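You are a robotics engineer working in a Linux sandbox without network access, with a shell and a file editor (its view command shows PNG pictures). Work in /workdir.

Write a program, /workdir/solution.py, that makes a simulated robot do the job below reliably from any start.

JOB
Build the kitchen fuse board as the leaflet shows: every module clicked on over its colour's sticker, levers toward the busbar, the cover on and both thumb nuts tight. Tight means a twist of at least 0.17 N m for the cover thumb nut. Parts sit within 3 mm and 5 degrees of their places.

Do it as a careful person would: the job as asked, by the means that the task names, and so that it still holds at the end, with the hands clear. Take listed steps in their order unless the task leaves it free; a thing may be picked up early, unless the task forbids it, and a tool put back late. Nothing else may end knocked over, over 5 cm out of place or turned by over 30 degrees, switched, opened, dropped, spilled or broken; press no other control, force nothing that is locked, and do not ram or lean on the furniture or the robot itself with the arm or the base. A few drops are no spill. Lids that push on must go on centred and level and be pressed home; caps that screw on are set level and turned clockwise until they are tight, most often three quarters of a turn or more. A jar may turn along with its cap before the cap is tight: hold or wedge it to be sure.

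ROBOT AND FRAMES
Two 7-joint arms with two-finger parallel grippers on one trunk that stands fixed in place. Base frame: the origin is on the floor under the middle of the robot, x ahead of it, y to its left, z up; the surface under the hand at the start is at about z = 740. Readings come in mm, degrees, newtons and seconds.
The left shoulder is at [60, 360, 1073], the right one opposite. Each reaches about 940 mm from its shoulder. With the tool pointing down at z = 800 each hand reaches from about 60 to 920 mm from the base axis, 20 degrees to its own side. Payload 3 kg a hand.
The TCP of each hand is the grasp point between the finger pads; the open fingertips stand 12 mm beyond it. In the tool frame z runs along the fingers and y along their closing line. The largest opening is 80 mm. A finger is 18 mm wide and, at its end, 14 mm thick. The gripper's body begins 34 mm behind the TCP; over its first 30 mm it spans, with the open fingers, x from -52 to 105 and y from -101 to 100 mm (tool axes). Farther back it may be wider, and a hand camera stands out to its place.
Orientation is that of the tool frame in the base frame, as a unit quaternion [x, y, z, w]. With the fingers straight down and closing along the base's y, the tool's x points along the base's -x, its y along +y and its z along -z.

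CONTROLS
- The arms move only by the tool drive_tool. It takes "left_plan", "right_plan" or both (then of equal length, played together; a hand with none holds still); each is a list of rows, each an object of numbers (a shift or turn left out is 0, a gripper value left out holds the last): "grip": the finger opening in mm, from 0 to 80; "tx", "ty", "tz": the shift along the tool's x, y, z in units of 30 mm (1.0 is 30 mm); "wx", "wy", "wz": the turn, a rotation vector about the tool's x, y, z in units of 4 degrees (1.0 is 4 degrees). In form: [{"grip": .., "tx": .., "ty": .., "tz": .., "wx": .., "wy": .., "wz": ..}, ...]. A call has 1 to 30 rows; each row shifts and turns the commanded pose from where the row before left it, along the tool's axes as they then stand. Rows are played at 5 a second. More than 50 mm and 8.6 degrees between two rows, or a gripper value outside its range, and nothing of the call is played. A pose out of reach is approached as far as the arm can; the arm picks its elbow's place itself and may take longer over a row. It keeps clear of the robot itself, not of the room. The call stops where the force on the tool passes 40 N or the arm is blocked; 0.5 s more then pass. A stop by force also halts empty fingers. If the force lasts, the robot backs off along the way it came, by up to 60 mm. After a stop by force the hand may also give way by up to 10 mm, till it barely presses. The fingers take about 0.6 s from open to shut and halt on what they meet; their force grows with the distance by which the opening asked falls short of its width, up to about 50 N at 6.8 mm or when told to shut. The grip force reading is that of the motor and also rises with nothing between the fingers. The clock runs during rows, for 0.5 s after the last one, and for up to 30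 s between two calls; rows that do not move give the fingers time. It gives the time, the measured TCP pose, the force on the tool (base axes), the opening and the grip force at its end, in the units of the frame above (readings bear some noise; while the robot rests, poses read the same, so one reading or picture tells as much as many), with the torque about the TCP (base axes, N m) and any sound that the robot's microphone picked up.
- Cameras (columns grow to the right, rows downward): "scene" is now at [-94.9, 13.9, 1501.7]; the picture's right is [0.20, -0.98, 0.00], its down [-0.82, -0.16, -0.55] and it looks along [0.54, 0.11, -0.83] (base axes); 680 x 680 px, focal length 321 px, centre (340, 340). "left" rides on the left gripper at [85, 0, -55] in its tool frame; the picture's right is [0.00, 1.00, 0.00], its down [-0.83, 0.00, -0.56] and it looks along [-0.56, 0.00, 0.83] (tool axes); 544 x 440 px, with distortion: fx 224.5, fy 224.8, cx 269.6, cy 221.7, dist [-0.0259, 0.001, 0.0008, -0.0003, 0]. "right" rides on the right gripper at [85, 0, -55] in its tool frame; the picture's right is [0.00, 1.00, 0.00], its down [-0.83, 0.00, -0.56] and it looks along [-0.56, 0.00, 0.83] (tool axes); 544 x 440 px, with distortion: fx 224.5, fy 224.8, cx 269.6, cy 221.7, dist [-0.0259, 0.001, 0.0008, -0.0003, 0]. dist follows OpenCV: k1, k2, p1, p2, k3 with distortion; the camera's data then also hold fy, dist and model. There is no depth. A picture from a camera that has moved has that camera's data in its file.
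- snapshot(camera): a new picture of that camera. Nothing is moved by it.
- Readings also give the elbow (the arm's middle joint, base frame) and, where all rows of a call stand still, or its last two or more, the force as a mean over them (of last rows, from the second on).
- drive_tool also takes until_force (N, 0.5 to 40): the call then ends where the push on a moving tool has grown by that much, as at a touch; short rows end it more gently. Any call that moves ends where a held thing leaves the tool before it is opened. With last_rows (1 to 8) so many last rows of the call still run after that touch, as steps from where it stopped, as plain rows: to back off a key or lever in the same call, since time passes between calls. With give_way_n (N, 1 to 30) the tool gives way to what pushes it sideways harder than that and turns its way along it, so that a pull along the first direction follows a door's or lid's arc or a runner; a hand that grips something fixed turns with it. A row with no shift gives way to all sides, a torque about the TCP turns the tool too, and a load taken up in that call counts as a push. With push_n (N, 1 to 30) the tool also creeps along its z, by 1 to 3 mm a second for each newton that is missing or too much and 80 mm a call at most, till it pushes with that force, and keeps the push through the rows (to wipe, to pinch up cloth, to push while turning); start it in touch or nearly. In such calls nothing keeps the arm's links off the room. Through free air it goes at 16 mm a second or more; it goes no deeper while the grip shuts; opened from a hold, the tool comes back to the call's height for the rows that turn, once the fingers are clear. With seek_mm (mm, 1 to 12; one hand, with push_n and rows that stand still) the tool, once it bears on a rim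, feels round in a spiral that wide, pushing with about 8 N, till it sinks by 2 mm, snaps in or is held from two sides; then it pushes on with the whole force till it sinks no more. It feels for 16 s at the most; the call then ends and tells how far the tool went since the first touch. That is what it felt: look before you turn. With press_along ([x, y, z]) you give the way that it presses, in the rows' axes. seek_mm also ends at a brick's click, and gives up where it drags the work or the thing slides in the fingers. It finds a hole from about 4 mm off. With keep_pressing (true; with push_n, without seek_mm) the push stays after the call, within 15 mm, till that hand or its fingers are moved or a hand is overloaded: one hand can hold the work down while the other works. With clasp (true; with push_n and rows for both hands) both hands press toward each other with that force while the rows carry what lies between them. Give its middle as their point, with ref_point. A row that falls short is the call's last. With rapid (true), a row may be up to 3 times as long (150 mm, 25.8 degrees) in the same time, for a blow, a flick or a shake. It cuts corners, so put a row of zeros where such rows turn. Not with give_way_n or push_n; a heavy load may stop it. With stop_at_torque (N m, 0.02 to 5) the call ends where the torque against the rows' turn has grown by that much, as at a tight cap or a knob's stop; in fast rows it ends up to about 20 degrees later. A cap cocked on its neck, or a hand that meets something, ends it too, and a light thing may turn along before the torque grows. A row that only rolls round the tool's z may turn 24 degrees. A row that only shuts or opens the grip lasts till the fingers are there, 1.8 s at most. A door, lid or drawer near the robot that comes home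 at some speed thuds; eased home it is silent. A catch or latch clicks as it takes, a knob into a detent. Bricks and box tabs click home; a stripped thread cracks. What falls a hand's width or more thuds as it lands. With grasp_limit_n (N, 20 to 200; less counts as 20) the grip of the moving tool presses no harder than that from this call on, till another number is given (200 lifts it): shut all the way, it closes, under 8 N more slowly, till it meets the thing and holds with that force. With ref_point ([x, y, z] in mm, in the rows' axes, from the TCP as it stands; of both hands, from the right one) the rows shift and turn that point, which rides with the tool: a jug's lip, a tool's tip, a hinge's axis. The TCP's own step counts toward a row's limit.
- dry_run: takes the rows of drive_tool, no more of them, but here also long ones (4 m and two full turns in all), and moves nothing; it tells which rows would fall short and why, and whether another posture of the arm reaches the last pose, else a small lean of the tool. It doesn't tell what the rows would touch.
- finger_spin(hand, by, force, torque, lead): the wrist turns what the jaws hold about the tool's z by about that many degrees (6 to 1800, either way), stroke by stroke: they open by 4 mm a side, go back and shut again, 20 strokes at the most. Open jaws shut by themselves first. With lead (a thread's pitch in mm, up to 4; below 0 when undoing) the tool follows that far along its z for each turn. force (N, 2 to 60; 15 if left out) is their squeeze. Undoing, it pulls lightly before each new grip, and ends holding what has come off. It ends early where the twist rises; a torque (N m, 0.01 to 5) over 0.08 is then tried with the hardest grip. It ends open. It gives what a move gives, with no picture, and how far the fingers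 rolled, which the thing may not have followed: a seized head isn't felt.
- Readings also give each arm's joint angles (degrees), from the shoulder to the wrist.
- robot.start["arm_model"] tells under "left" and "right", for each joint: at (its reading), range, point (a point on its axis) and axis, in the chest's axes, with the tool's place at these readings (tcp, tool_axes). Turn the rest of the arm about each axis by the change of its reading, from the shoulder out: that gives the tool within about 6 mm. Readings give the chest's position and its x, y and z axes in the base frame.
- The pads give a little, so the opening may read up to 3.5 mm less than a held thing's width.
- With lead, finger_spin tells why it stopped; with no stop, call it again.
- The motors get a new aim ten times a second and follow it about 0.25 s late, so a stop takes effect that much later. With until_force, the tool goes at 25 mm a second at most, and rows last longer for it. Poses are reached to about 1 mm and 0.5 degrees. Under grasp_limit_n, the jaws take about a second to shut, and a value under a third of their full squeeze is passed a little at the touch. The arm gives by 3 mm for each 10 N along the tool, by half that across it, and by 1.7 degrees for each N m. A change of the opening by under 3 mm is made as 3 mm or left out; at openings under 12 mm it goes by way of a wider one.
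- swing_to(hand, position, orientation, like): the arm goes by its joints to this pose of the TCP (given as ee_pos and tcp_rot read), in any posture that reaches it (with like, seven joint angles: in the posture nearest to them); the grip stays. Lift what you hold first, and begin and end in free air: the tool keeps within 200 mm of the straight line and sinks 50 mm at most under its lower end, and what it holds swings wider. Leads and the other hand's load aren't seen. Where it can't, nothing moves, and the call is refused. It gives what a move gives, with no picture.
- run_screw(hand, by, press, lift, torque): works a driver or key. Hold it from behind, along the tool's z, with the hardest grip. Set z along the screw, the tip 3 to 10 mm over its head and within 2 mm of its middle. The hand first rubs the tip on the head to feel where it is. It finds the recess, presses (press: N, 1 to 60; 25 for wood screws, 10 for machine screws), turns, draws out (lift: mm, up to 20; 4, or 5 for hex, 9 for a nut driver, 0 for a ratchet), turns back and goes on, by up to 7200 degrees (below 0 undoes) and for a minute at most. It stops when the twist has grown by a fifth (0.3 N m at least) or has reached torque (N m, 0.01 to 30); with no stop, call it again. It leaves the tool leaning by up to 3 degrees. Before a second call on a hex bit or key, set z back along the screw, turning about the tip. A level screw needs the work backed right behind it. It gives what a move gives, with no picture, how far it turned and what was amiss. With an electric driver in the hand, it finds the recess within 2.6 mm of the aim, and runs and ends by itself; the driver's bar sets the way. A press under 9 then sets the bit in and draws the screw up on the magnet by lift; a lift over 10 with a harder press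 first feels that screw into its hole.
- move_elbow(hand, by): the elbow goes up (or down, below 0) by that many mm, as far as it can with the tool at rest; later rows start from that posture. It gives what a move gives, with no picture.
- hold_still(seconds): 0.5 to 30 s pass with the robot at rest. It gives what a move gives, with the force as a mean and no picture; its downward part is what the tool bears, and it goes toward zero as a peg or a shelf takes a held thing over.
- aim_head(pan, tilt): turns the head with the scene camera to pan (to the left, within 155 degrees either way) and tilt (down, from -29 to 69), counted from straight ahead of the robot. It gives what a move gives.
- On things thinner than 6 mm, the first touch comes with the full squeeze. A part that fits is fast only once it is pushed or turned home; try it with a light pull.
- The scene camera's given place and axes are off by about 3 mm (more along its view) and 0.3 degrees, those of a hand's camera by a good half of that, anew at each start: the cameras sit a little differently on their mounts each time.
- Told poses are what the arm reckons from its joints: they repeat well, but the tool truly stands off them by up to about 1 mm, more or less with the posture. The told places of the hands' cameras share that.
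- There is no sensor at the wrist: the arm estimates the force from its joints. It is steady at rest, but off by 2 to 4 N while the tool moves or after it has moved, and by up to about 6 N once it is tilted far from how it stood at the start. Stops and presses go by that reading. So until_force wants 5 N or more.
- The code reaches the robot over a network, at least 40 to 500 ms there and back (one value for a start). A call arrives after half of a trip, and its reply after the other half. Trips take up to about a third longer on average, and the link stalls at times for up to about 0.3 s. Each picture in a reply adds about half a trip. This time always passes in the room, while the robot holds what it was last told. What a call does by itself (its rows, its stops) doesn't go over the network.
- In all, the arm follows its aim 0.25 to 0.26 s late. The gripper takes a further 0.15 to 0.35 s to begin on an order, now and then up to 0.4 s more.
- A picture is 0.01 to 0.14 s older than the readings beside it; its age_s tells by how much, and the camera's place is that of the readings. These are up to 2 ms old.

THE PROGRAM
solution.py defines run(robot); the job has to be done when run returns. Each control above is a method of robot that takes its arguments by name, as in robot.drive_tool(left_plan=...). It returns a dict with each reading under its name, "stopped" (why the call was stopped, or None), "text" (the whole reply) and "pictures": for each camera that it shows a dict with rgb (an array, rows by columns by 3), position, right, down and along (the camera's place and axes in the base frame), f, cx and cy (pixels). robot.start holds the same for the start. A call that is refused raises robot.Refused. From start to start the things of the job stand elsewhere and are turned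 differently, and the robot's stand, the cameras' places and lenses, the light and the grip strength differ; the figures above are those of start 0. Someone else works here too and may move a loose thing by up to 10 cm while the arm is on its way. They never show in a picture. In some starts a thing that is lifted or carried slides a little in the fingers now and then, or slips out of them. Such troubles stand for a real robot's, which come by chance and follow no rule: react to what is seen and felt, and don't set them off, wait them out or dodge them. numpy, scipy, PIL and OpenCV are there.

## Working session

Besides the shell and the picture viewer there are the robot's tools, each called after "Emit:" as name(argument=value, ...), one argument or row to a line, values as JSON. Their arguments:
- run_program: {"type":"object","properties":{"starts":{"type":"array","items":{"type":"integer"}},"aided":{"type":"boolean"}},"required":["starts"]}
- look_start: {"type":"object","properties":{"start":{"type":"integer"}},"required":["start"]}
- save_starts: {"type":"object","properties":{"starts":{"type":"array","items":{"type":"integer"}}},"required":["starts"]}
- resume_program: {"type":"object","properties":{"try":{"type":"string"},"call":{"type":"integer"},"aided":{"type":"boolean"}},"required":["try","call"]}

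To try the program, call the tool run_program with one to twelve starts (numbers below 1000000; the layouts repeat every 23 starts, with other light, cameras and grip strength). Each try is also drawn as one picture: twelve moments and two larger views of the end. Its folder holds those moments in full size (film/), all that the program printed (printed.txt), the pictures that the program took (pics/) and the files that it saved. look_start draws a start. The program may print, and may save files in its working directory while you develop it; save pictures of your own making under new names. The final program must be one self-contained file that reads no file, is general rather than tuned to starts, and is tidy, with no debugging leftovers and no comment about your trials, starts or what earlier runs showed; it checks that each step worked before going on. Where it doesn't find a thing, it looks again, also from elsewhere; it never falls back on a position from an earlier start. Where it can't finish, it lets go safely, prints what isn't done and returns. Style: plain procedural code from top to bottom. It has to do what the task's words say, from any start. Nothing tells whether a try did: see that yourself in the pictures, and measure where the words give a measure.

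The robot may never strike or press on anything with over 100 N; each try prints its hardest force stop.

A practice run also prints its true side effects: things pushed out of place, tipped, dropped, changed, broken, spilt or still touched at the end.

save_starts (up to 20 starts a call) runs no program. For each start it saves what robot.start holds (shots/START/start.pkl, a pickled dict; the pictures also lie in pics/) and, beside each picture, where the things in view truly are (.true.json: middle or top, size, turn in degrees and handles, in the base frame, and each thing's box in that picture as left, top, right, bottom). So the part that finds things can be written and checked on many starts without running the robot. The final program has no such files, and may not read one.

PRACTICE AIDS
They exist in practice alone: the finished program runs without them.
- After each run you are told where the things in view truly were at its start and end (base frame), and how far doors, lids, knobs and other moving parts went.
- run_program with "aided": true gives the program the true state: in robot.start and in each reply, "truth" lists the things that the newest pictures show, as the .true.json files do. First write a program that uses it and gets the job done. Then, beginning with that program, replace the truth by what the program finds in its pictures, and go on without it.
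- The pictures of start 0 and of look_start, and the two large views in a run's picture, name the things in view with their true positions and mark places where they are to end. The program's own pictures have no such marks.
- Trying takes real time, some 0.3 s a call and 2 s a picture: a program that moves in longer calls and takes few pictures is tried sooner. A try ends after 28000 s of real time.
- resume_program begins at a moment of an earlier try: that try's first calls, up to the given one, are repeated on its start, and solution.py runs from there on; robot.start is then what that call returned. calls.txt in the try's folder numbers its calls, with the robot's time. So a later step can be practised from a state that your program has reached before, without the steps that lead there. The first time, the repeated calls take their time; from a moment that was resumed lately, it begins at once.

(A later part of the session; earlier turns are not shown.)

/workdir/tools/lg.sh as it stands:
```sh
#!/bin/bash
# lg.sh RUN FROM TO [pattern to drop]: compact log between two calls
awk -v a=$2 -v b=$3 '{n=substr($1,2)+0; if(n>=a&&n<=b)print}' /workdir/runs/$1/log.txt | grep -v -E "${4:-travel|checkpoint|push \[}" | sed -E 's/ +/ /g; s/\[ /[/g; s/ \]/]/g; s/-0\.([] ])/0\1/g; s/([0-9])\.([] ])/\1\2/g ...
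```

```bash
cd /workdir; W=200 tools/lg.sh 038_start36 40 260 'travel|push|survey:|checkpoint' | head -40; W=200 tools/lg.sh 038_start36 1790 1850 'travel|push|survey:|checkpoint' | head
```

```text
[43] gripped 11.1 of 12.0 off [0.6 0.2 0]
[46] DROP grommet [-86 1 90]
[47] put back 0.0
[103] fallen grommet [(array([643., 132., 753]), 0.5)] best 0.69
[103] === grommet [361.9 -5 750.2] right site 0 [0 0 24.5] y108 p7 > y0 p7 slack 14 worth 19 SEAT
[109] fit seen grommet shift [-0.4 1.2 0.2] turn [0 0 -0.4] sharp 0.61 n 128 [0.55, 0.55, 0.55]
[111] fit seen grommet shift [-0.5 -0.4 -0.4] turn [0 0 0.1] sharp 0.55 n 134 [0.51, 0.51, 0.51]
[118] gripped 11.1 of 12.0 off [-0.4 -0.3 0.1]
[122] fit load grommet shift [-0.6 0.1 0.2] turn [0.1 0 0] sharp 0.64 n 67 [0.64, 0.64, 0.58, 0.63]
[122] fit case case shift [-1.2 -0.2 -0.1] turn [-0.3 0.1 0] sharp 0.63 n 955 
[128] fit load grommet shift [-0.6 0 0.2] turn [0.1 0 0] sharp 0.51 n 67 [0.51, 0.52, 0.51, 0.42]
[128] fit case case shift [0 0 0] turn [-0.2 0 0] sharp 0.58 n 728 
[132] ## entered off [-0.3 0.1 8.5] turn [0 0.2 0] F [0.8 -0.3 2.1] op 11.1
[150] ## poked from 0.2 off [0.8 -0.9 0.1] turn [0.3 0 0.5] F [0.9 -1.8 3.4] op 0.0
[153] fit case case shift [0 0.2 -0.2] turn [-0.3 -0.1 0] sharp 0.61 n 919 
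[153] fit after grommet shift [-0.2 -0.2 -0.3] turn [-0.5 0.5 -0.4] sharp 0.53 n 131 
[153] seated [0.3 -0.3 -0.3] [-0.5 -0.5 -0.3]
[153] === grommet [388 -134.9 751] left site 0 [0 0 24.5] y172 p37 > y0 p37 slack 14 worth 17 SEAT
[159] fit seen grommet shift [0 0.2 0.1] turn [0 0 -1.3] sharp 0.59 n 106 [0.57, 0.57, 0.55]
[161] fit seen grommet shift [0.3 0.2 0.1] turn [0 0 0.8] sharp 0.54 n 120 [0.52, 0.52, 0.25]
[168] gripped 11.3 of 12.0 off [-0.4 -0.2 -0.4]
[172] fit load grommet shift [-0.1 0 -0.4] turn [0 0 0] sharp 0.38 n 50 [0.38, 0.37, 0.39, 0.35]
[172] fit case case shift [0.6 0.2 0.5] turn [0 0 0] sharp 0.67 n 913 
[178] fit load grommet shift [-0.3 0.1 0.2] turn [0 0 0] sharp 0.41 n 50 [0.41, 0.41, 0.39, 0.43]
[178] fit case case shift [0 -0.4 0.7] turn [0.1 -0.1 0] sharp 0.62 n 749 
[185] ## entered off [-0.1 -0.7 7.7] turn [0.2 0 0] F [1 0.2 2.4] op 11.2
[200] ## poked from 0.0 off [0.5 -0.7 -0.2] turn [0.1 0 0] F [0.6 -0.5 2.3] op 0.0
[203] fit case case shift [-0.1 0.2 0.7] turn [0 0 0] sharp 0.63 n 988 
[203] fit after grommet shift [-0.1 0.6 0] turn [-1.5 0.4 0.3] sharp 0.52 n 110 
[203] seated [-0.3 -0.2 0] [-0.4 -1.5 0.3]
[203] === grommet NO PLAN
[257] fallen grommet [(array([643., 132., 754]), 0.5)] best 0.65
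[257] === grommet NO PLAN
[1793] fit seen purple module shift [0.4 -0.4 -0.1] turn [0 0 0.2] sharp 0.78 n 202 [0.66, 0.66, 0.66]
[1795] fit seen purple module shift [0 -0.2 0.4] turn [0 0 0.1] sharp 0.74 n 202 [0.63, 0.63, 0.56]
[1801] gripped 0.0 of 45.0 off [-0.6 0.1 0.4]
[1845] fallen purple module [(array([944., -16., 749]), 0.48), (array([940., -17., 758]), 0.38)] best 0.48
[1845] === purple module NO PLAN
```

```bash
cd /workdir; export OMP_NUM_THREADS=1; W=200 tools/lg.sh 038_start36 1745 1803 'travel|push|survey:|checkpoint' | tail -n 12; python tools/sv.py 36:257: 36:1845: 38:2355: 39:1513: 46:3399:
```

```text
[1773] fit load dark module shift [0 0 -0.1] turn [0 0.1 0] sharp 0.53 n 156 [0.53, 0.53, 0.47, 0.47]
[1773] fit case case shift [-0.1 0.2 0.4] turn [-0.1 -0.2 -0.1] sharp 0.54 n 852 
[1777] ## lowered 0.0 off [0.1 0.2 2] turn [-0.1 0.1 0] F [-2.8 -1.7 0.5] op 44.5
[1783] ! ['heard: snap']
[1784] ## pressed off [0.6 0.2 -0.4] turn [0.1 0.2 -0.1] F [0.8 -3.2 2.3] op 44.5
[1787] fit case case shift [-0.3 -0.4 0.4] turn [-0.1 -0.2 0.1] sharp 0.59 n 1374 
[1787] fit after dark module shift [-0.1 0 -0.3] turn [0 0.4 -0.1] sharp 0.70 n 196 
[1787] seated [0.4 0 -0.3] [0 -0.4 -0.1]
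[1787] === purple module SKEW [904.7 -33.6 778.4] right site 0 [12 0 69.5] y-180 p48 > y30 p48 slack 24 worth 5 to [282.5 -117.5]
[1793] fit seen purple module shift [0.4 -0.4 -0.1] turn [0 0 0.2] sharp 0.78 n 202 [0.66, 0.66, 0.66]
[1795] fit seen purple module shift [0 -0.2 0.4] turn [0 0 0.1] sharp 0.74 n 202 [0.63, 0.63, 0.56]
[1801] gripped 0.0 of 45.0 off [-0.6 0.1 0.4]
36:257: grommet [643. 132. 755.] in case [-71. -47.  15.] [-0.85  0.   -0.52] merit 0.66 True 24
36:1845: purple module [944. -18. 749.] in case [-372.  104.    7.] [ 1. -0.  0.] merit 0.61 True 20
38:2355: nut [338. 126. 755.] in case [  3. 199.  15.] [0.01 0.99 0.1 ] merit 0.24 True 24
39:1513: cover [569.  26. 794.] in case [-0. -1. 55.] [0.07 0.01 1.  ] merit 0.48 True 24
46:3399: nut [414. 164. 756.] in case [135. -27.  16.] [ 0.    1.   -0.01] merit 0.30 True 24
```

View /workdir/view/a.png

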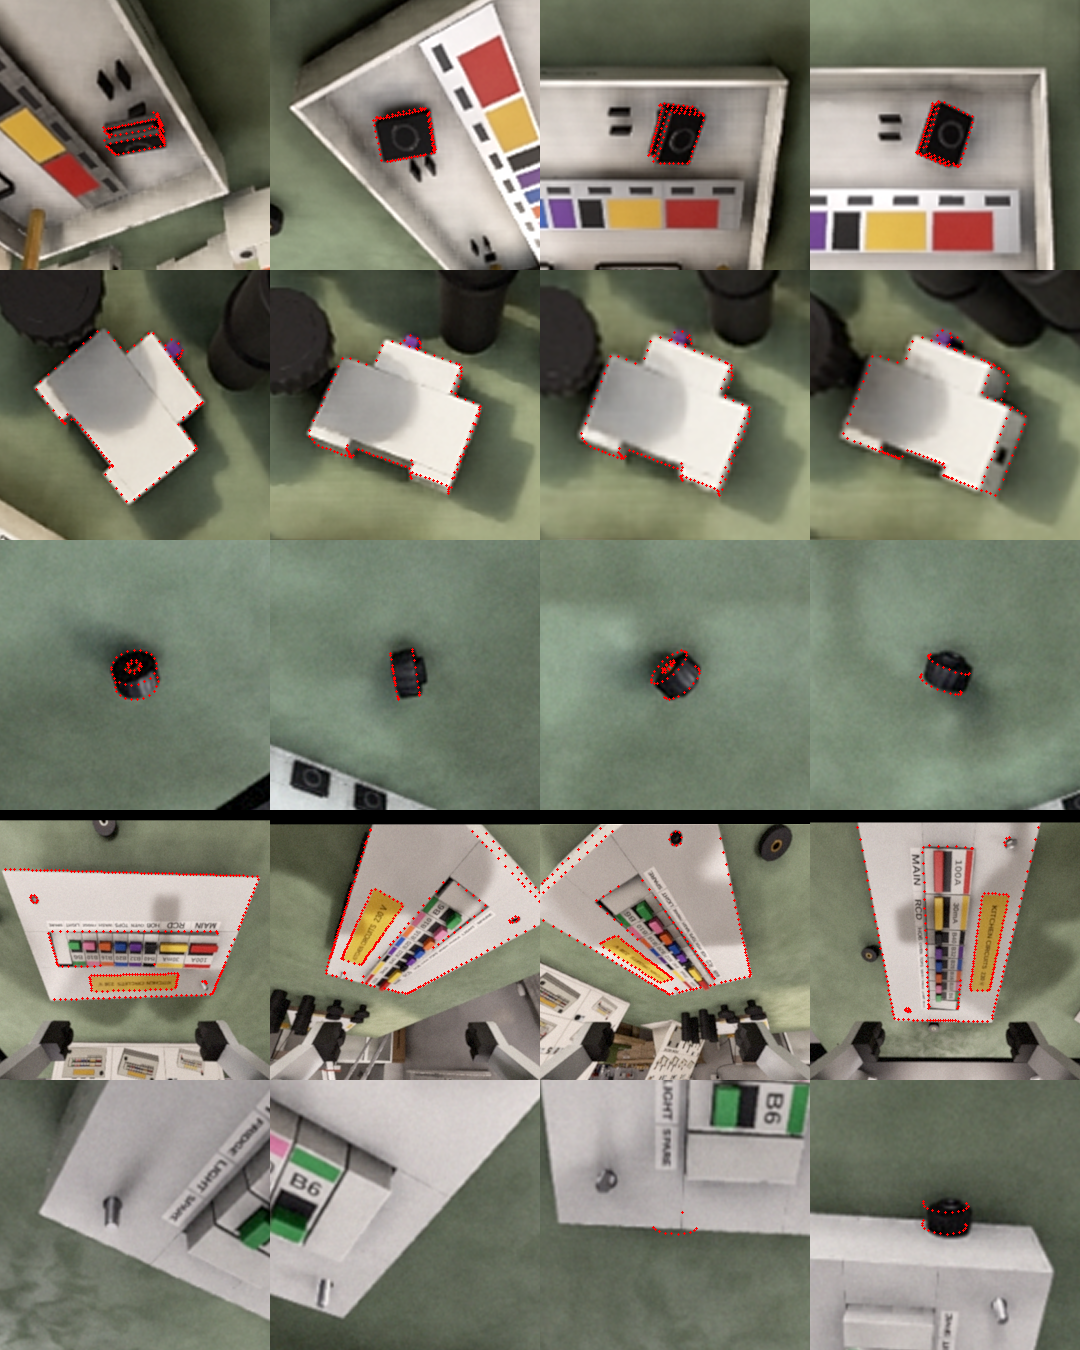

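```bash
cd /workdir; X='travel|push \[|survey:|checkpoint'; echo SKEWS; grep -h -A4 "SKEW \[" runs/0*/log.txt | grep -E "SKEW \[|gripped" | sed -E 's/ +/ /g' | cut -c1-170 | tail -n 20; echo 39; W=170 tools/lg.sh 038_start39 1262 1460 "$X" | head -48
```

```text
SKEWS
[3021 4741s] survey: cover [ 563 -259] up 0.40; case [574 -79] up 0.33; green module [506 -89] ASKEW [0.98, 0.14, -0.14] 0.55; white module [ 857 -300] (0, 90, 0) 0.69; e
[4350 6815s] survey: cover [730 -92] ASKEW [0.32, 0.0, 0.95] 0.59; case [574 -79] up 0.10; nut [508 228] up 0.31; nut [406 173] up 0.28
[4379 6880s] survey: cover [730 -92] ASKEW [0.32, 0.0, 0.95] 0.59; case [574 -79] up 0.10; nut [508 228] up 0.29; nut [406 173] up 0.28
[4450 6992s] survey: cover [732 -94] ASKEW [0.33, -0.0, 0.95] 0.57; case [574 -79] up 0.13; nut [508 228] up 0.30; nut [406 173] up 0.28
[4618 7299s] survey: case [574 -79] up 0.34; cover [ 864 -139] ASKEW [-0.16, -0.07, 0.98] 0.30; nut [508 228] up 0.31; nut [406 173] up 0.28
[889 1294s] survey: cover [ 636 -211] up 0.39; case [618 -18] up 0.37; purple module [ 729 -109] ASKEW [-1.0, -0.03, 0.01] 0.59; green module [824 -95] (0, -90, 0) 0.47; 
[603 1057s] survey: cover [570 -61] up 0.53; case [549 124] up 0.37; red module [353 -52] (0, -90, 0) 0.48; yellow module [245 -45] (0, -90, 0) 0.44; orange module [730 2
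[726 1272s] survey: cover [571 -61] up 0.55; case [548 124] up 0.36; red module [353 -53] (0, -90, 0) 0.47; orange module [730 273] up 0.44; yellow module [245 -45] (0, -
[854 1489s] survey: cover [571 -61] up 0.59; case [547 124] up 0.36; red module [353 -53] (0, -90, 0) 0.52; yellow module [245 -45] (0, -90, 0) 0.45; orange module [730 2
[1094 1910s] survey: cover [571 -61] up 0.53; case [546 124] up 0.37; red module [353 -53] (0, -90, 0) 0.50; yellow module [245 -45] (0, -90, 0) 0.44; orange module [730 
[1222 2140s] survey: cover [571 -61] up 0.59; case [546 124] up 0.38; red module [353 -52] (0, -90, 0) 0.48; yellow module [245 -45] (0, -90, 0) 0.47; orange module [730 
[1396 2435s] survey: cover [571 -61] up 0.58; case [545 124] up 0.37; yellow module [245 -45] (0, -90, 0) 0.46; red module [353 -52] (0, -90, 0) 0.45; orange module [730 
[2925 4550s] survey: cover [571 -61] up 0.43; case [546 129] up 0.34; green module [577 36] ASKEW [0.99, -0.1, -0.05] 0.42; white module [873 372] (0, 90, 0) 0.61; end st
[3399 5318s] survey: case [546 127] up 0.48; nut [414 164] ASKEW [0.0, 1.0, -0.01] 0.30
[271 386s] survey: cover [ 558 -119] up 0.45; case [521 85] up 0.37; red module [ 343 -177] (0, -90, 0) 0.54; yellow module [ 260 -140] (0, -90, 0) 0.52; purple module [8
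[327 483s] survey: cover [ 557 -119] up 0.44; case [521 86] up 0.36; red module [ 343 -177] (0, -90, 0) 0.55; yellow module [ 260 -140] (0, -90, 0) 0.53; blue module [403
[383 581s] survey: cover [ 558 -120] up 0.41; case [521 85] up 0.35; red module [ 343 -177] (0, -90, 0) 0.55; yellow module [ 260 -140] (0, -90, 0) 0.52; purple module [8
[439 680s] survey: cover [ 558 -119] up 0.42; case [521 85] up 0.36; red module [ 343 -177] (0, -90, 0) 0.55; yellow module [ 260 -140] (0, -90, 0) 0.53; purple module [8
[495 776s] survey: cover [ 558 -119] up 0.42; case [521 85] up 0.36; red module [ 342 -177] (0, -90, 0) 0.51; yellow module [ 260 -140] (0, -90, 0) 0.51; pink module [ 75
[1338 1866s] survey: cover [643 63] ASKEW [-0.0, -0.51, 0.86] 0.56; case [521 86] up 0.18; nut [338 279] up 0.19; nut [345 153] up 0.18
39
[1264] DROP cover [37 -101 132]
[1265] put back 0.0
[1321] fallen cover [(array([564., 111., 803]), 0.5)] best 0.74
[1350] fallen cover [] best 0.01
[1350] === cover [563.7 111.3 803.7] left site 0 [-1.5 50.5 24.6] y77 p24 > y33 p7 slack 16 worth 25 to [420 235]
[1356] fit seen cover shift [0.1 0.6 0.1] turn [0.2 0 0] sharp 0.56 n 608 [0.49, 0.49, 0.49]
[1358] fit seen cover shift [0.1 -0.3 0.6] turn [-0.1 0.1 0] sharp 0.50 n 366 [0.43, 0.43, 0.42]
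[1364] gripped 58.1 of 57.0 off [-0.6 -0.1 0.3]
[1368] fit load cover shift [-3.9 0.1 -3.1] turn [0.2 -3.9 0] sharp 0.18 n 244 [0.12, 0.18, 0.18, 0.17]
[1370] set down at 6.8 over table 7.4 39.6
[1372] === cover [420 234.5 754.1] right site 0 [0 51.5 29.5] y-150 p0 > y178 p0 slack 14 worth 18 SEAT
[1379] fit seen cover shift [-4.5 0.8 0.3] turn [0 0.1 2.5] sharp 0.65 n 492 [0.28, 0.48, 0.47]
[1381] fit seen cover shift [-0.1 0.1 0.8] turn [0 0.1 0.1] sharp 0.60 n 406 [0.49, 0.49, 0.41]
[1387] gripped 56.6 of 57.0 off [0.3 0.3 -0.1]
[1391] fit load cover shift [0.2 -0.2 0.3] turn [0.3 -0.2 0] sharp 0.44 n 285 [0.44, 0.44, 0.42, 0.41]
[1391] fit case case shift [-0.2 0 -0.3] turn [0.1 0.2 0.2] sharp 0.56 n 405 
[1397] fit load cover shift [0 0 0] turn [0 0 0] sharp 0.51 n 240 [0.51, 0.51, 0.47, 0.46]
[1397] fit case case shift [0.1 -0.1 -0.5] turn [-0.1 0 0] sharp 0.52 n 311 
[1403] ## hung off [-0.2 0 25.4] turn [0 -0.4 0.3] F [-0.5 0.5 -4.6] op 56.6
[1409] fit case case shift [-0.1 0.4 -0.2] turn [0 0.1 -0.1] sharp 0.64 n 759 
[1409] fit cover cover shift [-0.5 0 10] turn [0.1 4.4 0.1] sharp 0.69 n 333 [0.33, 0.69, 0.5, 0.42, 0.35, 0.32]
[1409] cover lies [1.6 0 10] [0 -4.4 0.1]
[1412] ! {'until_force': 8} ['heard: pop']
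[1412] ## bears off [1.5 -0.1 11.2] turn [0 0.1 0] F [0.4 1.2 0] op 69.5
[1413] ## slid off [0.8 -0.3 11] turn [0 0.1 0] F [3.9 2.5 8.1] op 69.5
[1414] ! {'push_n': 9, 'seek_mm': 3} ['the right tool went since the first touch: [-0.2, 3.2, 0.1]']
[1414] ## sought off [1.1 -3.7 11.2] turn [0 -0.2 0] F [1 -0.7 7.3] op 69.4
[1418] fit case case shift [0.2 -0.2 -0.2] turn [0 0.1 0] sharp 0.63 n 759 
[1418] fit cover cover shift [-0.6 0.3 10.1] turn [0.2 4.4 -0.1] sharp 0.69 n 332 [0.33, 0.69, 0.48, 0.42, 0.35, 0.37]
[1418] cover lies [1.7 -0.3 10.2] [-0.1 -4.4 -0.1]
[1422] ## bears off [1.2 -0.9 11.4] turn [0 0.1 -0.2] F [1.5 0.7 1.6] op 69.5
[1423] ## slid off [0.7 -0.8 11.2] turn [0 0.1 -0.2] F [4.7 0.3 8] op 69.4
[1424] ! {'push_n': 9, 'seek_mm': 3} ['the right tool went since the first touch: [-0.4, 3.2, 0.0]']
[1424] ## sought off [1.2 -4 11.4] turn [0 -0.3 0.5] F [2.4 2.3 8.4] op 69.5
[1428] fit case case shift [-0.4 0 -0.3] turn [0 0 0] sharp 0.64 n 759 
[1428] fit cover cover shift [-0.6 0.7 10.2] turn [0.3 4.4 -0.1] sharp 0.69 n 365 [0.34, 0.69, 0.48, 0.42, 0.32, 0.38]
[1428] cover lies [1.8 -0.7 10.2] [-0.1 -4.4 -0.1]
[1431] ## bears off [1.5 -0.5 11.5] turn [-0.1 -0.2 -0.1] F [-0.1 1.7 2.2] op 69.5
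[1432] ## slid off [1 -0.8 11.4] turn [0 0.4 0.1] F [1.5 0.2 7.6] op 69.4
[1433] ! {'push_n': 9, 'seek_mm': 3} ['the right tool went since the first touch: [-2.5, -0.8, 0.1]']
[1433] ## sought off [3.6 0.1 11.8] turn [-0.1 0.6 0.6] F [-2.4 2.9 7.8] op 69.5
[1437] fit case case shift [0 -0.1 -0.4] turn [0 0 0] sharp 0.63 n 759 
[1437] fit cover cover shift [-1.6 0.6 10.3] turn [0.2 4.5 -0.1] sharp 0.68 n 350 [0.35, 0.68, 0.42, 0.35, 0.41, 0.4]
[1437] cover lies [2.7 -0.5 10.3] [-0.1 -4.5 -0.1]
[1442] ## bears off [2.2 -0.8 11.6] turn [0 0 0.2] F [0.9 1.8 1.5] op 69.5
[1443] ## slid off [0.7 -1 11.6] turn [0 0.2 -0.3] F [2.2 2.2 8] op 69.4
[1444] ! {'push_n': 9, 'seek_mm': 3} ['the right tool went since the first touch: [-0.9, 3.7, 0.1]']
[1444] ## sought off [2.1 -4.6 11.7] turn [-0.1 -0.1 0.8] F [1.9 1.5 7.4] op 69.4
```

```bash
cd /workdir; X='travel|push \[|survey:|checkpoint'; W=170 tools/lg.sh 038_start46 1 470 "$X" | grep -v "fit case" | head -75
```

```text
[26] === grommet [598.2 337.5 751] left site 0 [0 0 26.5] y61 p0 > y177 p0 slack 14 worth 18 SEAT
[32] fit seen grommet shift [-0.3 0 0] turn [0 0 -0.1] sharp 0.44 n 131 [0.41, 0.41, 0.41]
[34] fit seen grommet shift [0.1 -0.6 0.1] turn [0 0 0] sharp 0.39 n 133 [0.37, 0.37, 0.37]
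[40] gripped 11.0 of 12.0 off [-0.3 0.4 0]
[44] fit load grommet shift [-1.9 0 1.5] turn [0 0 0.1] sharp 0.71 n 68 [0.71, 0.74, 0.73, 0.72]
[50] fit load grommet shift [-0.4 0 0.4] turn [0.1 0 0] sharp 0.69 n 66 [0.69, 0.7, 0.7, 0.67]
[55] ## lowered off [-1 0.2 18.9] turn [0.1 0 0.4] F [1.2 2.3 0.6] op 11.0
[56] ! {'push_n': 9, 'seek_mm': 3} ['the left tool went since the first touch: [-2.4, 0.5, 0.1]', 'it sank and bears again, or is held from two sides']
[56] ## entered off [2.8 -0.1 -0.8] turn [0 0.7 0.1] F [3.3 2.6 -0.1] op 11.0
[75] ## poked from -0.2 off [-0.1 -0.5 -0.2] turn [0 -0.1 0] F [0.6 0.9 0.7] op 0.0
[78] fit after grommet shift [-0.5 0.7 -1] turn [-1.2 -0.9 -0.1] sharp 0.62 n 134 
[78] seated [-0.5 -0.4 -1] [1 -1.1 -0.1]
[78] === grommet [639.9 247.6 751] left site 0 [0 4 24.5] y120 p37 > y176 p37 slack 14 worth 18 SEAT
[83] fit seen grommet shift [0.3 -0.5 -0.1] turn [0 0 0.1] sharp 0.33 n 103 [0.31, 0.31, 0.27]
[85] fit seen grommet shift [0.2 0.1 -0.3] turn [0 0 0.8] sharp 0.38 n 113 [0.37, 0.37, 0.15]
[94] gripped 11.2 of 12.0 off [-1.2 0.4 0.6]
[98] fit load grommet shift [-1.9 -0.2 1.1] turn [0 0 0] sharp 0.56 n 56 [0.56, 0.59, 0.58, 0.57]
[104] fit load grommet shift [-0.4 0.2 0.5] turn [-0.1 0 0] sharp 0.45 n 56 [0.45, 0.44, 0.43, 0.45]
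[108] ## entered off [-0.1 0.2 8.4] turn [-0.1 0 -0.1] F [-0.9 0.3 -0.6] op 11.0
[128] ## poked from -0.2 off [-0.3 2 10.5] turn [0.2 0.5 0.2] F [0.7 0.9 0.6] op 0.0
[130] === grommet [544.8 47.4 768.9] left site 0 [0 16 -1.5] y176 p50 > y-60 p-40 slack 6 worth 16 to [604.3 382.4]
[134] fit seen grommet shift [-0.3 -0.1 -0.1] turn [0.4 0 -0.2] sharp 0.56 n 70 [0.52, 0.52, 0.35]
[136] fit seen grommet shift [0.5 0 -0.3] turn [1 0 0] sharp 0.41 n 74 [0.39, 0.39, 0.21]
[142] gripped 10.6 of 12.0 off [-0.4 -0.3 -0.1]
[146] fit load grommet shift [-9.2 0.4 7.3] turn [-0.1 0 0] sharp 0.68 n 55 [0.34, 0.68, 0.65, 0.49]
[150] set down at -0.2 over table 15.3 6.2
[152] === grommet [306.8 60.7 750.8] left site 1 [2 0 21.5] y168 p0 > y0 p0 slack 14 worth 23 to [575 285]
[156] fit seen grommet shift [0.6 -0.2 -0.6] turn [0 0 5.1] sharp 0.44 n 95 [0.38, 0.39, 0.25]
[158] fit seen grommet shift [0 0 0] turn [0 0 0] sharp 0.00 n 0 [0.0]
[215] fallen grommet [(array([307., 60., 752]), 0.5)] best 0.55
[215] === grommet [306.7 60 750.8] right site 1 [0 0 21.5] y169 p7 > y0 p7 slack 14 worth 22 to [232.5 80]
[221] fit seen grommet shift [-0.1 0.4 -0.3] turn [0 0 0.5] sharp 0.55 n 88 [0.46, 0.46, 0.37]
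[223] fit seen grommet shift [2.7 -0.6 -0.2] turn [0 0 -0.4] sharp 0.75 n 34 [0.28, 0.28, 0.25]
[231] gripped 29.6 of 30.0 off [0.5 0 0.4]
[234] DROP grommet [304 66 70]
[235] put back 0.0
[291] fallen grommet [(array([254., 50., 746]), 0.5)] best 0.60
[291] === grommet [610 373.7 755] left site 0 [0 20.5 19.5] y-60 p55 > y-90 p-35 slack 14 worth 16 to [610 370]
[297] fit seen grommet shift [0.1 0 0] turn [0 0 2.2] sharp 0.40 n 53 [0.37, 0.37, 0.36]
[299] fit seen grommet shift [0.3 0.2 -0.1] turn [0 0 -0.2] sharp 0.40 n 57 [0.39, 0.39, 0.28]
[306] gripped 11.0 of 12.0 off [0.2 0.3 -0.7]
[310] fit load grommet shift [0.5 0.1 0.8] turn [0 0 0] sharp 0.31 n 34 [0.26, 0.31, 0.29, 0.27]
[314] set down at -1.7 over table 4.0 4.7
[316] === grommet [610.5 370.2 751.4] left site 0 [0 0 21.5] y-90 p0 > y176 p0 slack 14 worth 20 SEAT
[320] fit seen grommet shift [5.6 7.4 0] turn [0 0 8.8] sharp 0.02 n 154 [0.0, 0.01, 0.01]
[374] fallen grommet [(array([649., 312., 751]), 0.5), (array([649., 311., 751]), 0.47)] best 0.50
[374] === grommet [649.2 311.1 750.3] left site 0 [0 -2 24.5] y92 p15 > y176 p15 slack 14 worth 19 SEAT
[380] fit seen grommet shift [0.1 -0.3 -0.1] turn [0 0 0.8] sharp 0.41 n 119 [0.38, 0.38, 0.39]
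[382] fit seen grommet shift [0.1 0 -0.7] turn [0 0 0] sharp 0.42 n 138 [0.39, 0.39, 0.13]
[388] gripped 11.0 of 12.0 off [0.1 -0.1 0]
[392] fit load grommet shift [-0.8 0 0.6] turn [-0.2 0 0.1] sharp 0.61 n 75 [0.61, 0.65, 0.61, 0.62]
[398] fit load grommet shift [-0.1 0 -0.1] turn [0 0 0] sharp 0.42 n 71 [0.42, 0.47, 0.43, 0.42]
[405] ## entered off [-0.1 0.3 7.1] turn [-0.3 -0.2 0.2] F [0.4 1.9 -1.5] op 11.0
[424] ## poked from 3.2 off [0.2 0.9 3.2] turn [0 0 0] F [-0.5 1.2 -0.3] op 0.0
[426] === grommet [253.8 51 745.3] right site 1 [-9.5 0 11.5] y-151 p0 > y0 p0 slack 14 worth 19 to [243.9 80]
[432] fit seen grommet shift [-0.6 -1.4 -0.4] turn [0 0 0.5] sharp 0.54 n 88 [0.49, 0.49, 0.49]
[434] fit seen grommet shift [0.1 0 -0.7] turn [0 0 0.6] sharp 0.48 n 90 [0.37, 0.37, 0.2]
[440] gripped 29.0 of 30.0 off [0.3 0.6 0.3]
[444] fit load grommet shift [-2.1 0 1.5] turn [-0.1 0 0] sharp 0.71 n 52 [0.71, 0.73, 0.73, 0.7]
[448] set down at -2.0 over table 2.4 48.2
[450] === grommet [233.3 79.7 745.8] left site 1 [-14 0 19.5] y180 p55 > y-150 p-35 slack 14 worth 11 to [610 372.5]
[456] fit seen grommet shift [-2.3 0.8 -0.1] turn [0 0 -0.1] sharp 0.61 n 78 [0.57, 0.58, 0.57]
[458] fit seen grommet shift [-0.9 0.4 0.2] turn [0 0 -0.4] sharp 0.49 n 78 [0.41, 0.41, 0.47]
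[467] gripped 28.8 of 30.0 off [0.5 -0.1 -0.6]
```

```bash
cd /workdir; export OMP_NUM_THREADS=1; awk '$1>=108 && $1<=129' runs/038_start46/trace.txt | sed -E 's/ +/ /g' | cut -c1-130; awk '$1>=404 && $1<=425' runs/038_start46/trace.txt | sed -E 's/ +/ /g' | cut -c1-130;  X='travel|push \[|survey:|checkpoint|fit '; W=150 tools/lg.sh 038_start46 470 1830 "$X" | grep -v -E "gripped|set down" | head -70
```

```text
108 drive l [ 3.5 79. 40.2] [175.9 36.9] F [-0.9 0.3 -0.6] T [-8. 1. 12.] op 11.0 
109 drive l [ 3.5 79. 40.2] [175.9 36.9] F [-0.9 0.3 -0.4] T [-7. -0. 12.] op 16.0 
110 drive l [ 4.4 78.9 83.5] [175.9 36.9] F [-0.9 1.9 -0.9] T [-4. 3. 11.] op 16.0 
111 drive l [ 4.4 78.9 83.6] [175.9 36.9] F [-0.9 1.9 -0.8] T [-3. 2. 10.] op 0.0 
112 drive l [-0.7 78.7 69.4] [176. 36.9] F [0. 0.8 0.1] T [-32. 9. -11.] op 0.0 
113 drive l [ 0.7 78.1 69.6] [175.9 37. ] F [-0.6 0.9 -0.2] T [ -9. 9. -11.] op 0.0 
114 drive l [ 0.1 78.5 69. ] [175.9 36.9] F [-0.4 1.3 0. ] T [-26. 11. -3.] op 0.0 
115 drive l [-0.7 78.1 51.9] [175.9 36.9] F [-1. 2.4 0.5] T [-31. -15. 6.] op 0.0 
116 drive l [ 0.5 79. 44.9] [175.9 36.9] F [-1. 2.1 1.2] T [-13. -13. -2.] op 0.0 
117 drive l [ 0.6 79.4 44.1] [175.9 36.9] F [-0.6 1.5 1.7] T [-16. -13. 2.] op 0.0 STOP 
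118 drive l [ 0.5 79.4 44.1] [175.9 37. ] F [-1.4 1.6 4.4] T [-21. -10. 1.] op 0.0 
119 drive l [ 0.5 79.3 44.1] [176. 37.2] F [-1.8 2.7 9.3] T [-26. -17. 4.] op 0.0 
120 drive l [ 0.6 79.4 44.1] [176. 37.2] F [ 0.5 2. 16.1] T [-26. -15. 3.] op 0.0 
121 drive l [ 1. 79.4 44.3] [176. 37.5] F [-2.3 2. 15.5] T [-31. -20. -1.] op 0.0 
122 drive l [ 0.8 79.3 44.3] [176.1 37.7] F [-1.4 1.2 7.9] T [-31. -18. 2.] op 0.0 
123 drive l [ 1. 79.7 44.3] [175.9 37.7] F [-0.7 0.4 12. ] T [-35. -21. 2.] op 0.0 
124 drive l [ 1.2 79.7 44.1] [176.1 37.9] F [-1.1 1.2 17.6] T [-28. -13. -2.] op 0.0 
125 drive l [ 1.3 79.7 44.1] [176. 38.] F [ 0.1 0.3 24.5] T [-32. -13. 1.] op 0.0 
126 drive l [ 1.3 79.7 44.1] [176. 38.1] F [-0.3 1.4 28.8] T [-30. -13. 2.] op 0.0 
127 drive l [ 1.3 79.7 44. ] [176. 38.1] F [ 0.1 1. 31. ] T [-31. -11. 3.] op 0.0 
128 drive l [-0.3 80.5 54.8] [176.1 37.3] F [0.7 0.9 0.6] T [-8. 3. 12.] op 0.0 
129 drive l [ 0.8 78.4 83.9] [176. 36.8] F [ 0.4 0.9 -1.3] T [-3. 24. 5.] op 0.0 
404 drive l [ 1.2 78.4 43.2] [176.3 14.9] F [ 1.1 2.4 -0.8] T [-28. 20. 19.] op 11.0 
405 drive l [ 1.2 78.9 38.7] [176.4 14.7] F [ 0.4 1.9 -1.5] T [-22. -15. -2.] op 11.0 
406 drive l [ 1.1 79. 38.8] [175.8 14.7] F [-0.2 2. -1.3] T [-24. -9. 4.] op 16.0 
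407 drive l [ 0.6 79.4 84.3] [175.8 14.7] F [ 0.3 1.6 -2.2] T [-15. 15. 7.] op 16.0 
408 drive l [ 0.7 79.4 84.2] [175.8 14.7] F [ 0.1 1.7 -2.2] T [-16. 13. 7.] op 0.0 
409 drive l [-4.9 79.5 67.6] [175.8 14.7] F [ 0.3 2.7 -1.6] T [-31. -5. 15.] op 0.0 
410 drive l [-6.3 77.9 68.3] [175.8 14.7] F [ 0.6 1.6 -1.2] T [-23. 8. 11.] op 0.0 
411 drive l [-5.6 79.4 67.3] [175.8 14.7] F [ 0.5 1.2 -1.1] T [-31. 9. 6.] op 0.0 
412 drive l [-5.2 78.4 68.5] [175.8 14.7] F [ 0.8 1.7 -1.5] T [-26. 16. 10.] op 0.0 
413 drive l [-6.3 78. 50.7] [175.8 14.7] F [-0.6 0.2 -0.6] T [ -7. -20. 0.] op 0.0 
414 drive l [-5.8 79.2 46. ] [175.8 14.8] F [1. 0.3 3.1] T [-1. 10. 1.] op 0.0 
415 drive l [-5.7 79.2 46.1] [175.8 14.7] F [ 0.2 0.9 -0.6] T [-2. 3. -1.] op 0.0 STOP 
416 drive l [-5.8 79.4 46. ] [175.8 14.8] F [ 1.9 -0.2 5.9] T [-7. -3. 0.] op 0.0 
417 drive l [-5.8 79.3 46. ] [175.8 14.9] F [-0.6 0.5 8.6] T [-10. -8. -1.] op 0.0 
418 drive l [-5.8 79.4 46. ] [175.8 15. ] F [ 1.6 -0.7 15.8] T [-12. -13. 1.] op 0.0 
419 drive l [-5.8 79.3 46. ] [175.9 15. ] F [ 1.2 0.1 19. ] T [-11. -16. 0.] op 0.0 
420 drive l [-5.8 79.3 45.9] [175.9 15.2] F [ 1.3 -1.4 25.4] T [-14. -16. 1.] op 0.0 
421 drive l [-5.8 79.4 45.9] [175.9 15. ] F [ 1.3 -1.8 27.2] T [-15. -20. 0.] op 0.0 
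422 drive l [-5.8 79.2 45.9] [175.9 15.2] F [ 0.9 -0.6 28.6] T [-13. -18. 1.] op 0.0 
423 drive l [-5.7 79.2 45.9] [175.9 15.3] F [-1. -1.3 30.1] T [-14. -19. 1.] op 0.0 
424 drive l [-5.4 79.5 46.1] [175.8 14.7] F [-0.5 1.2 -0.3] T [-12. -1. 4.] op 0.0 
425 drive l [-5.8 78.2 81.4] [175.8 14.7] F [ 0.7 2.1 -1.2] T [-30. 7. 11.] op 0.0 
[477] === grommet [609.8 372.6 751.4] left site 0 [0 0 31] y-60 p0 > y-4 p0 slack 14 worth 13 SEAT
[504] ## lowered off [0.6 -0.2 25.7] turn [-0.2 0.3 0.1] F [0.8 1.5 -1.6] op 10.6
[505] ! {'push_n': 9, 'seek_mm': 3} ['the left tool went since the first touch: [-0.5, -7.0, -3.2]', 'it sank and bears again, or is held from two sid
[505] ## entered off [0.2 7 22.4] turn [-0.2 0.7 -0.7] F [0.3 2.6 -0.7] op 10.6
[505] FAILED
[520] ## lowered off [0 0.4 26.1] turn [-0.1 -0.3 -0.3] F [-0.1 3.4 1.6] op 10.6
[521] ! {'push_n': 9, 'seek_mm': 3} ['the left tool went since the first touch: [5.0, -3.6, -3.2]']
[521] ## entered off [-5.7 4.2 22.6] turn [-0.7 0.3 -1.5] F [3.4 4 6.9] op 10.6
[521] FAILED
[536] ## lowered off [0.4 0.6 26] turn [-0.2 0.3 -0.3] F [1.4 0.8 -1.4] op 10.6
[537] ! {'push_n': 9, 'seek_mm': 3} ['the left tool went since the first touch: [-3.9, -4.4, -3.3]']
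[537] ## entered off [3.5 5.6 22.3] turn [-0.5 -0.2 -0.2] F [3.2 -0.4 10.1] op 10.6
[537] FAILED
[539] put back 10.6
[603] fallen grommet [(array([611., 374., 751]), 0.5)] best 0.50
[603] === grommet [610.5 373.8 750.8] left site 0 [0 0 31] y120 p7 > y-4 p7 slack 14 worth 11 SEAT
[630] ## lowered off [-0.2 0 24.9] turn [0 -0.2 0.1] F [2 2 -0.9] op 10.6
[631] ! {'push_n': 9, 'seek_mm': 3} ['the left tool went since the first touch: [-11.3, -1.8, -2.5]']
[631] ## entered off [10.2 3 22] turn [0.4 0 -0.2] F [0 8.1 5.2] op 10.6
[631] FAILED
[645] ## lowered off [-0.1 -0.2 24] turn [0.2 0 -0.1] F [0.8 2 0.5] op 10.6
[646] ! {'push_n': 9, 'seek_mm': 3} ['the left tool went since the first touch: [2.4, 6.7, -3.0]', 'it sank and bears again, or is held from two sides
[646] ## entered off [-2.4 -6.9 20.7] turn [0.4 0.3 -0.6] F [0.6 3.8 1.3] op 10.6
[646] FAILED
[659] ## lowered off [0.5 -0.6 24.4] turn [0 0 -0.2] F [1 2.4 -0.7] op 10.6
[660] ! {'push_n': 9, 'seek_mm': 3} ['the left tool went since the first touch: [-1.4, 3.1, -3.2]', 'it sank and bears again, or is held from two side
[660] ## entered off [1.6 -3.2 20.7] turn [-0.8 0.4 -1.2] F [0.5 1.1 -1.3] op 10.6
[660] FAILED
[662] put back 10.6
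[726] fallen grommet [(array([611., 373., 751]), 0.49)] best 0.49
[726] === grommet [611.4 372.8 750.6] left site 0 [0 0 31] y-60 p0 > y-4 p0 slack 14 worth 12 SEAT
[755] ## lowered off [-0.3 0.5 25.4] turn [0.3 0.1 0.1] F [1.4 1.9 0.4] op 10.6
[756] ! {'push_n': 9, 'seek_mm': 3} ['the left tool went since the first touch: [-0.3, -2.9, -2.7]', 'it sank and bears again, or is held from two sid
[756] ## entered off [-0.6 3.4 22.7] turn [0.2 -0.5 -0.6] F [-0.1 2.2 0.4] op 10.6
[756] FAILED
[771] ## lowered off [0.1 -0.1 25.9] turn [0.1 -0.1 -0.2] F [0.5 3.1 -0.2] op 10.6
[772] ! {'push_n': 9, 'seek_mm': 3} ['the left tool went since the first touch: [-11.7, 4.2, -3.0]']
[772] ## entered off [11.8 -3.4 22.8] turn [-0.3 -0.1 -0.8] F [-4 -3.1 5.2] op 10.6
[772] FAILED
[787] ## lowered off [-0.9 0.3 25.5] turn [-0.2 0.2 -0.3] F [-0.2 2.5 -0.2] op 10.6
[788] ! {'push_n': 9, 'seek_mm': 3} ['the left tool went since the first touch: [-5.9, -6.1, -3.2]', 'it sank and bears again, or is held from two sid
[788] ## entered off [5 7.3 22] turn [-1 0 0.1] F [1.5 0 2.5] op 10.6
[788] FAILED
[790] put back 10.6
[854] fallen grommet [(array([612., 373., 751]), 0.5)] best 0.51
[854] === grommet [611 373.2 750.9] left site 0 [0 0 31] y120 p15 > y176 p15 slack 14 worth 10 SEAT
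[884] ## lowered off [-0.6 -0.1 24.9] turn [0.1 -0.1 -0.1] F [-0.3 2 1.2] op 10.6
[885] ! {'push_n': 9, 'seek_mm': 3} ['the left tool went since the first touch: [2.6, 3.5, -2.7]']
[885] ## entered off [-3.1 -3.8 22.1] turn [0 0.1 -0.9] F [-1.1 2.5 7.4] op 10.6
[885] FAILED
[902] ## entered off [-0.1 0.6 11] turn [-0.4 -0.2 0] F [0.4 1.1 0.4] op 10.6
[916] ## poked from 25.3 off [-0.8 0.5 25.2] turn [0.1 -0.1 0] F [-0.7 3.2 4] op 0.0
[918] === grommet [540.3 47.3 783.6] left site 0 [0 13.5 3.5] y175 p55 > y-30 p-35 slack 14 worth 22 to [600.1 378.2]
[942] === grommet [610.4 372.4 754.7] left site 0 [0 16.5 27.5] y-30 p50 > y-90 p-40 slack 14 worth 13 to [610 372.5]
[965] === grommet [610.1 372.3 751.4] left site 0 [0 0 28.5] y90 p7 > y175 p7 slack 14 worth 16 SEAT
[994] ## lowered off [-0.1 0.4 25.4] turn [-0.3 -0.2 -0.1] F [-0.4 3.9 -0.4] op 10.8
[995] ! {'push_n': 9, 'seek_mm': 3} ['the left tool went since the first touch: [-3.1, 0.3, 0.0]']
[995] ## entered off [3.2 -0.2 25.1] turn [0.4 0.2 -1.3] F [-0.6 4.3 6.1] op 10.8
[995] FAILED
[1011] ## lowered off [-0.7 0.4 25.1] turn [-0.4 0.2 -0.3] F [0.1 2.2 -0.7] op 10.8
[1012] ! {'push_n': 9, 'seek_mm': 3} ['the left tool went since the first touch: [-2.8, -0.7, 0.0]']
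[1012] ## entered off [1.8 1.2 24.5] turn [0 0.5 0.6] F [-0.5 1.6 5.7] op 10.8
[1012] FAILED
[1027] ## lowered off [-0.1 -0.8 25] turn [0 0 0] F [0.4 2.3 -1.1] op 10.8
[1028] ! {'push_n': 9, 'seek_mm': 3} ['the left tool went since the first touch: [-2.5, -0.1, 0.0]']
[1028] ## entered off [2.4 -0.6 24.6] turn [0.4 0 -1] F [0.7 3 5.5] op 10.8
[1028] FAILED
[1030] put back 10.8
[1094] fallen grommet [(array([610., 370., 752]), 0.5), (array([610., 370., 751]), 0.5)] best 0.51
[1094] === grommet [609.7 370.1 750.5] left site 0 [0 0 31] y-91 p7 > y175 p7 slack 14 worth 12 SEAT
```

```bash
cd /workdir; X='travel|push \[|survey:|checkpoint|fit case'; echo 40; W=170 tools/lg.sh 038_start40 535 602 "$X" | head -8;  W=170 tools/lg.sh 038_start40 1180 1462 "$X" | grep -v "fit seen" | head -42
```

```text
40
[541] gripped 44.5 of 45.0 off [0.5 -0.5 0]
[543] ! ['heard: thud']
[544] DROP dark module [-26 -17 213]
[545] put back 0.0
[601] fallen dark module [] best 0.07
[601] === dark module NO PLAN
[1182] ! ['heard: snap']
[1183] ## pressed off [1.5 -0.2 0] turn [-0.5 0.3 -0.2] F [2.1 -2.4 0.1] op 44.2
[1186] fit after white module shift [0.1 1 0.3] turn [-1.8 -0.9 -0.3] sharp 0.62 n 176 
[1186] seated [-0.1 -0.7 0.3] [-0.8 1.8 -0.3]
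[1186] === end stop [733.1 174.2 758.6] left site 0 [-8 0 33.5] y-7 p15 > y-86 p15 slack 14 worth 15 SEAT
[1199] gripped 47.3 of 48.0 off [0.4 0.2 -0.3]
[1202] DROP end stop [-32 -98 97]
[1203] put back 0.0
[1259] fallen end stop [(array([710., 91., 745]), 0.5)] best 0.65
[1259] === end stop [709.7 91.2 744.4] left site 0 [10 0 22] y-33 p0 > y180 p0 slack 14 worth 22 to [786.5 202.5]
[1273] gripped 47.3 of 48.0 off [-0.5 -0.2 -0.6]
[1277] fit load end stop shift [-0.6 0 -0.1] turn [0.1 0.2 0] sharp 0.57 n 141 [0.57, 0.59, 0.58, 0.41]
[1281] set down at -0.6 over table 2.4 48.2
[1283] === end stop [767.5 202.4 744.5] left site 0 [12.5 0 28] y-180 p50 > y180 p-40 slack 14 worth 12 to [362.5 287.5]
[1296] gripped 46.9 of 48.0 off [0.2 -0.1 -0.3]
[1300] fit load end stop shift [-0.1 0 -0.4] turn [-0.2 0 0] sharp 0.76 n 89 [0.76, 0.75, 0.68, 0.75]
[1303] set down at 0.1 over table 12.5 4.5
[1305] === end stop [362.3 287 759] right site 0 [-8 0 33.5] y0 p-15 > y94 p-15 slack 14 worth 14 SEAT
[1323] gripped 47.3 of 48.0 off [-0.4 -0.3 0.7]
[1327] fit load end stop shift [0.1 0.1 0.1] turn [0.1 -0.1 0] sharp 0.52 n 118 [0.52, 0.52, 0.55, 0.5]
[1339] ## lowered 0.0 off [-0.1 -0.2 8.4] turn [0.3 0 -0.1] F [-3.6 0.6 0.5] op 47.3
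[1341] ## lowered 0.8 off [-0.3 0 8.5] turn [-0.4 0 -0.1] F [-4.2 -0.4 1.6] op 47.3
[1347] ## lowered -0.8 off [-0.2 -1.7 5.5] turn [-0.5 -0.2 -0.2] F [-4.2 1.1 2.2] op 47.3
[1348] ! ['heard: pop']
[1349] ! ['heard: snap']
[1352] ## lowered 1.6 off [0.3 -0.4 7.9] turn [0 -0.2 0.3] F [-1.7 0.8 0.7] op 47.3
[1358] ## lowered -1.6 off [-0.4 1.1 2.9] turn [0.5 0.4 0.2] F [-2 2.7 3.3] op 47.3
[1362] ! ['heard: pop, pop']
[1370] ! ['heard: snap']
[1371] ## poked from 1.1 off [0 0.7 0.2] turn [0 0 0] F [0 3.1 2] op 0.0
[1386] ! ['heard: snap']
[1387] ## poked from 1.0 off [-0.2 0.5 -0.4] turn [0 0 0] F [-0.2 0.3 0] op 0.0
[1396] ## poked from -3.2 off [0.1 0.3 -3.2] turn [-0.1 0 -0.3] F [-0.5 0.8 3.8] op 0.0
[1397] GAVE UP
[1397] === end stop [571.3 -3.2 759] right site 0 [-10 0 39.5] y94 p-27 > y-150 p-27 slack 14 worth 17 to [315 -75]
[1460] fallen end stop [(array([563., -4., 787]), 0.16), (array([569., -5., 777]), 0.16), (array([562., -5., 777]), 0.15), (array([630., 8., 760]), 0.13)] best 0.16
[1460] === end stop NO PLAN
```

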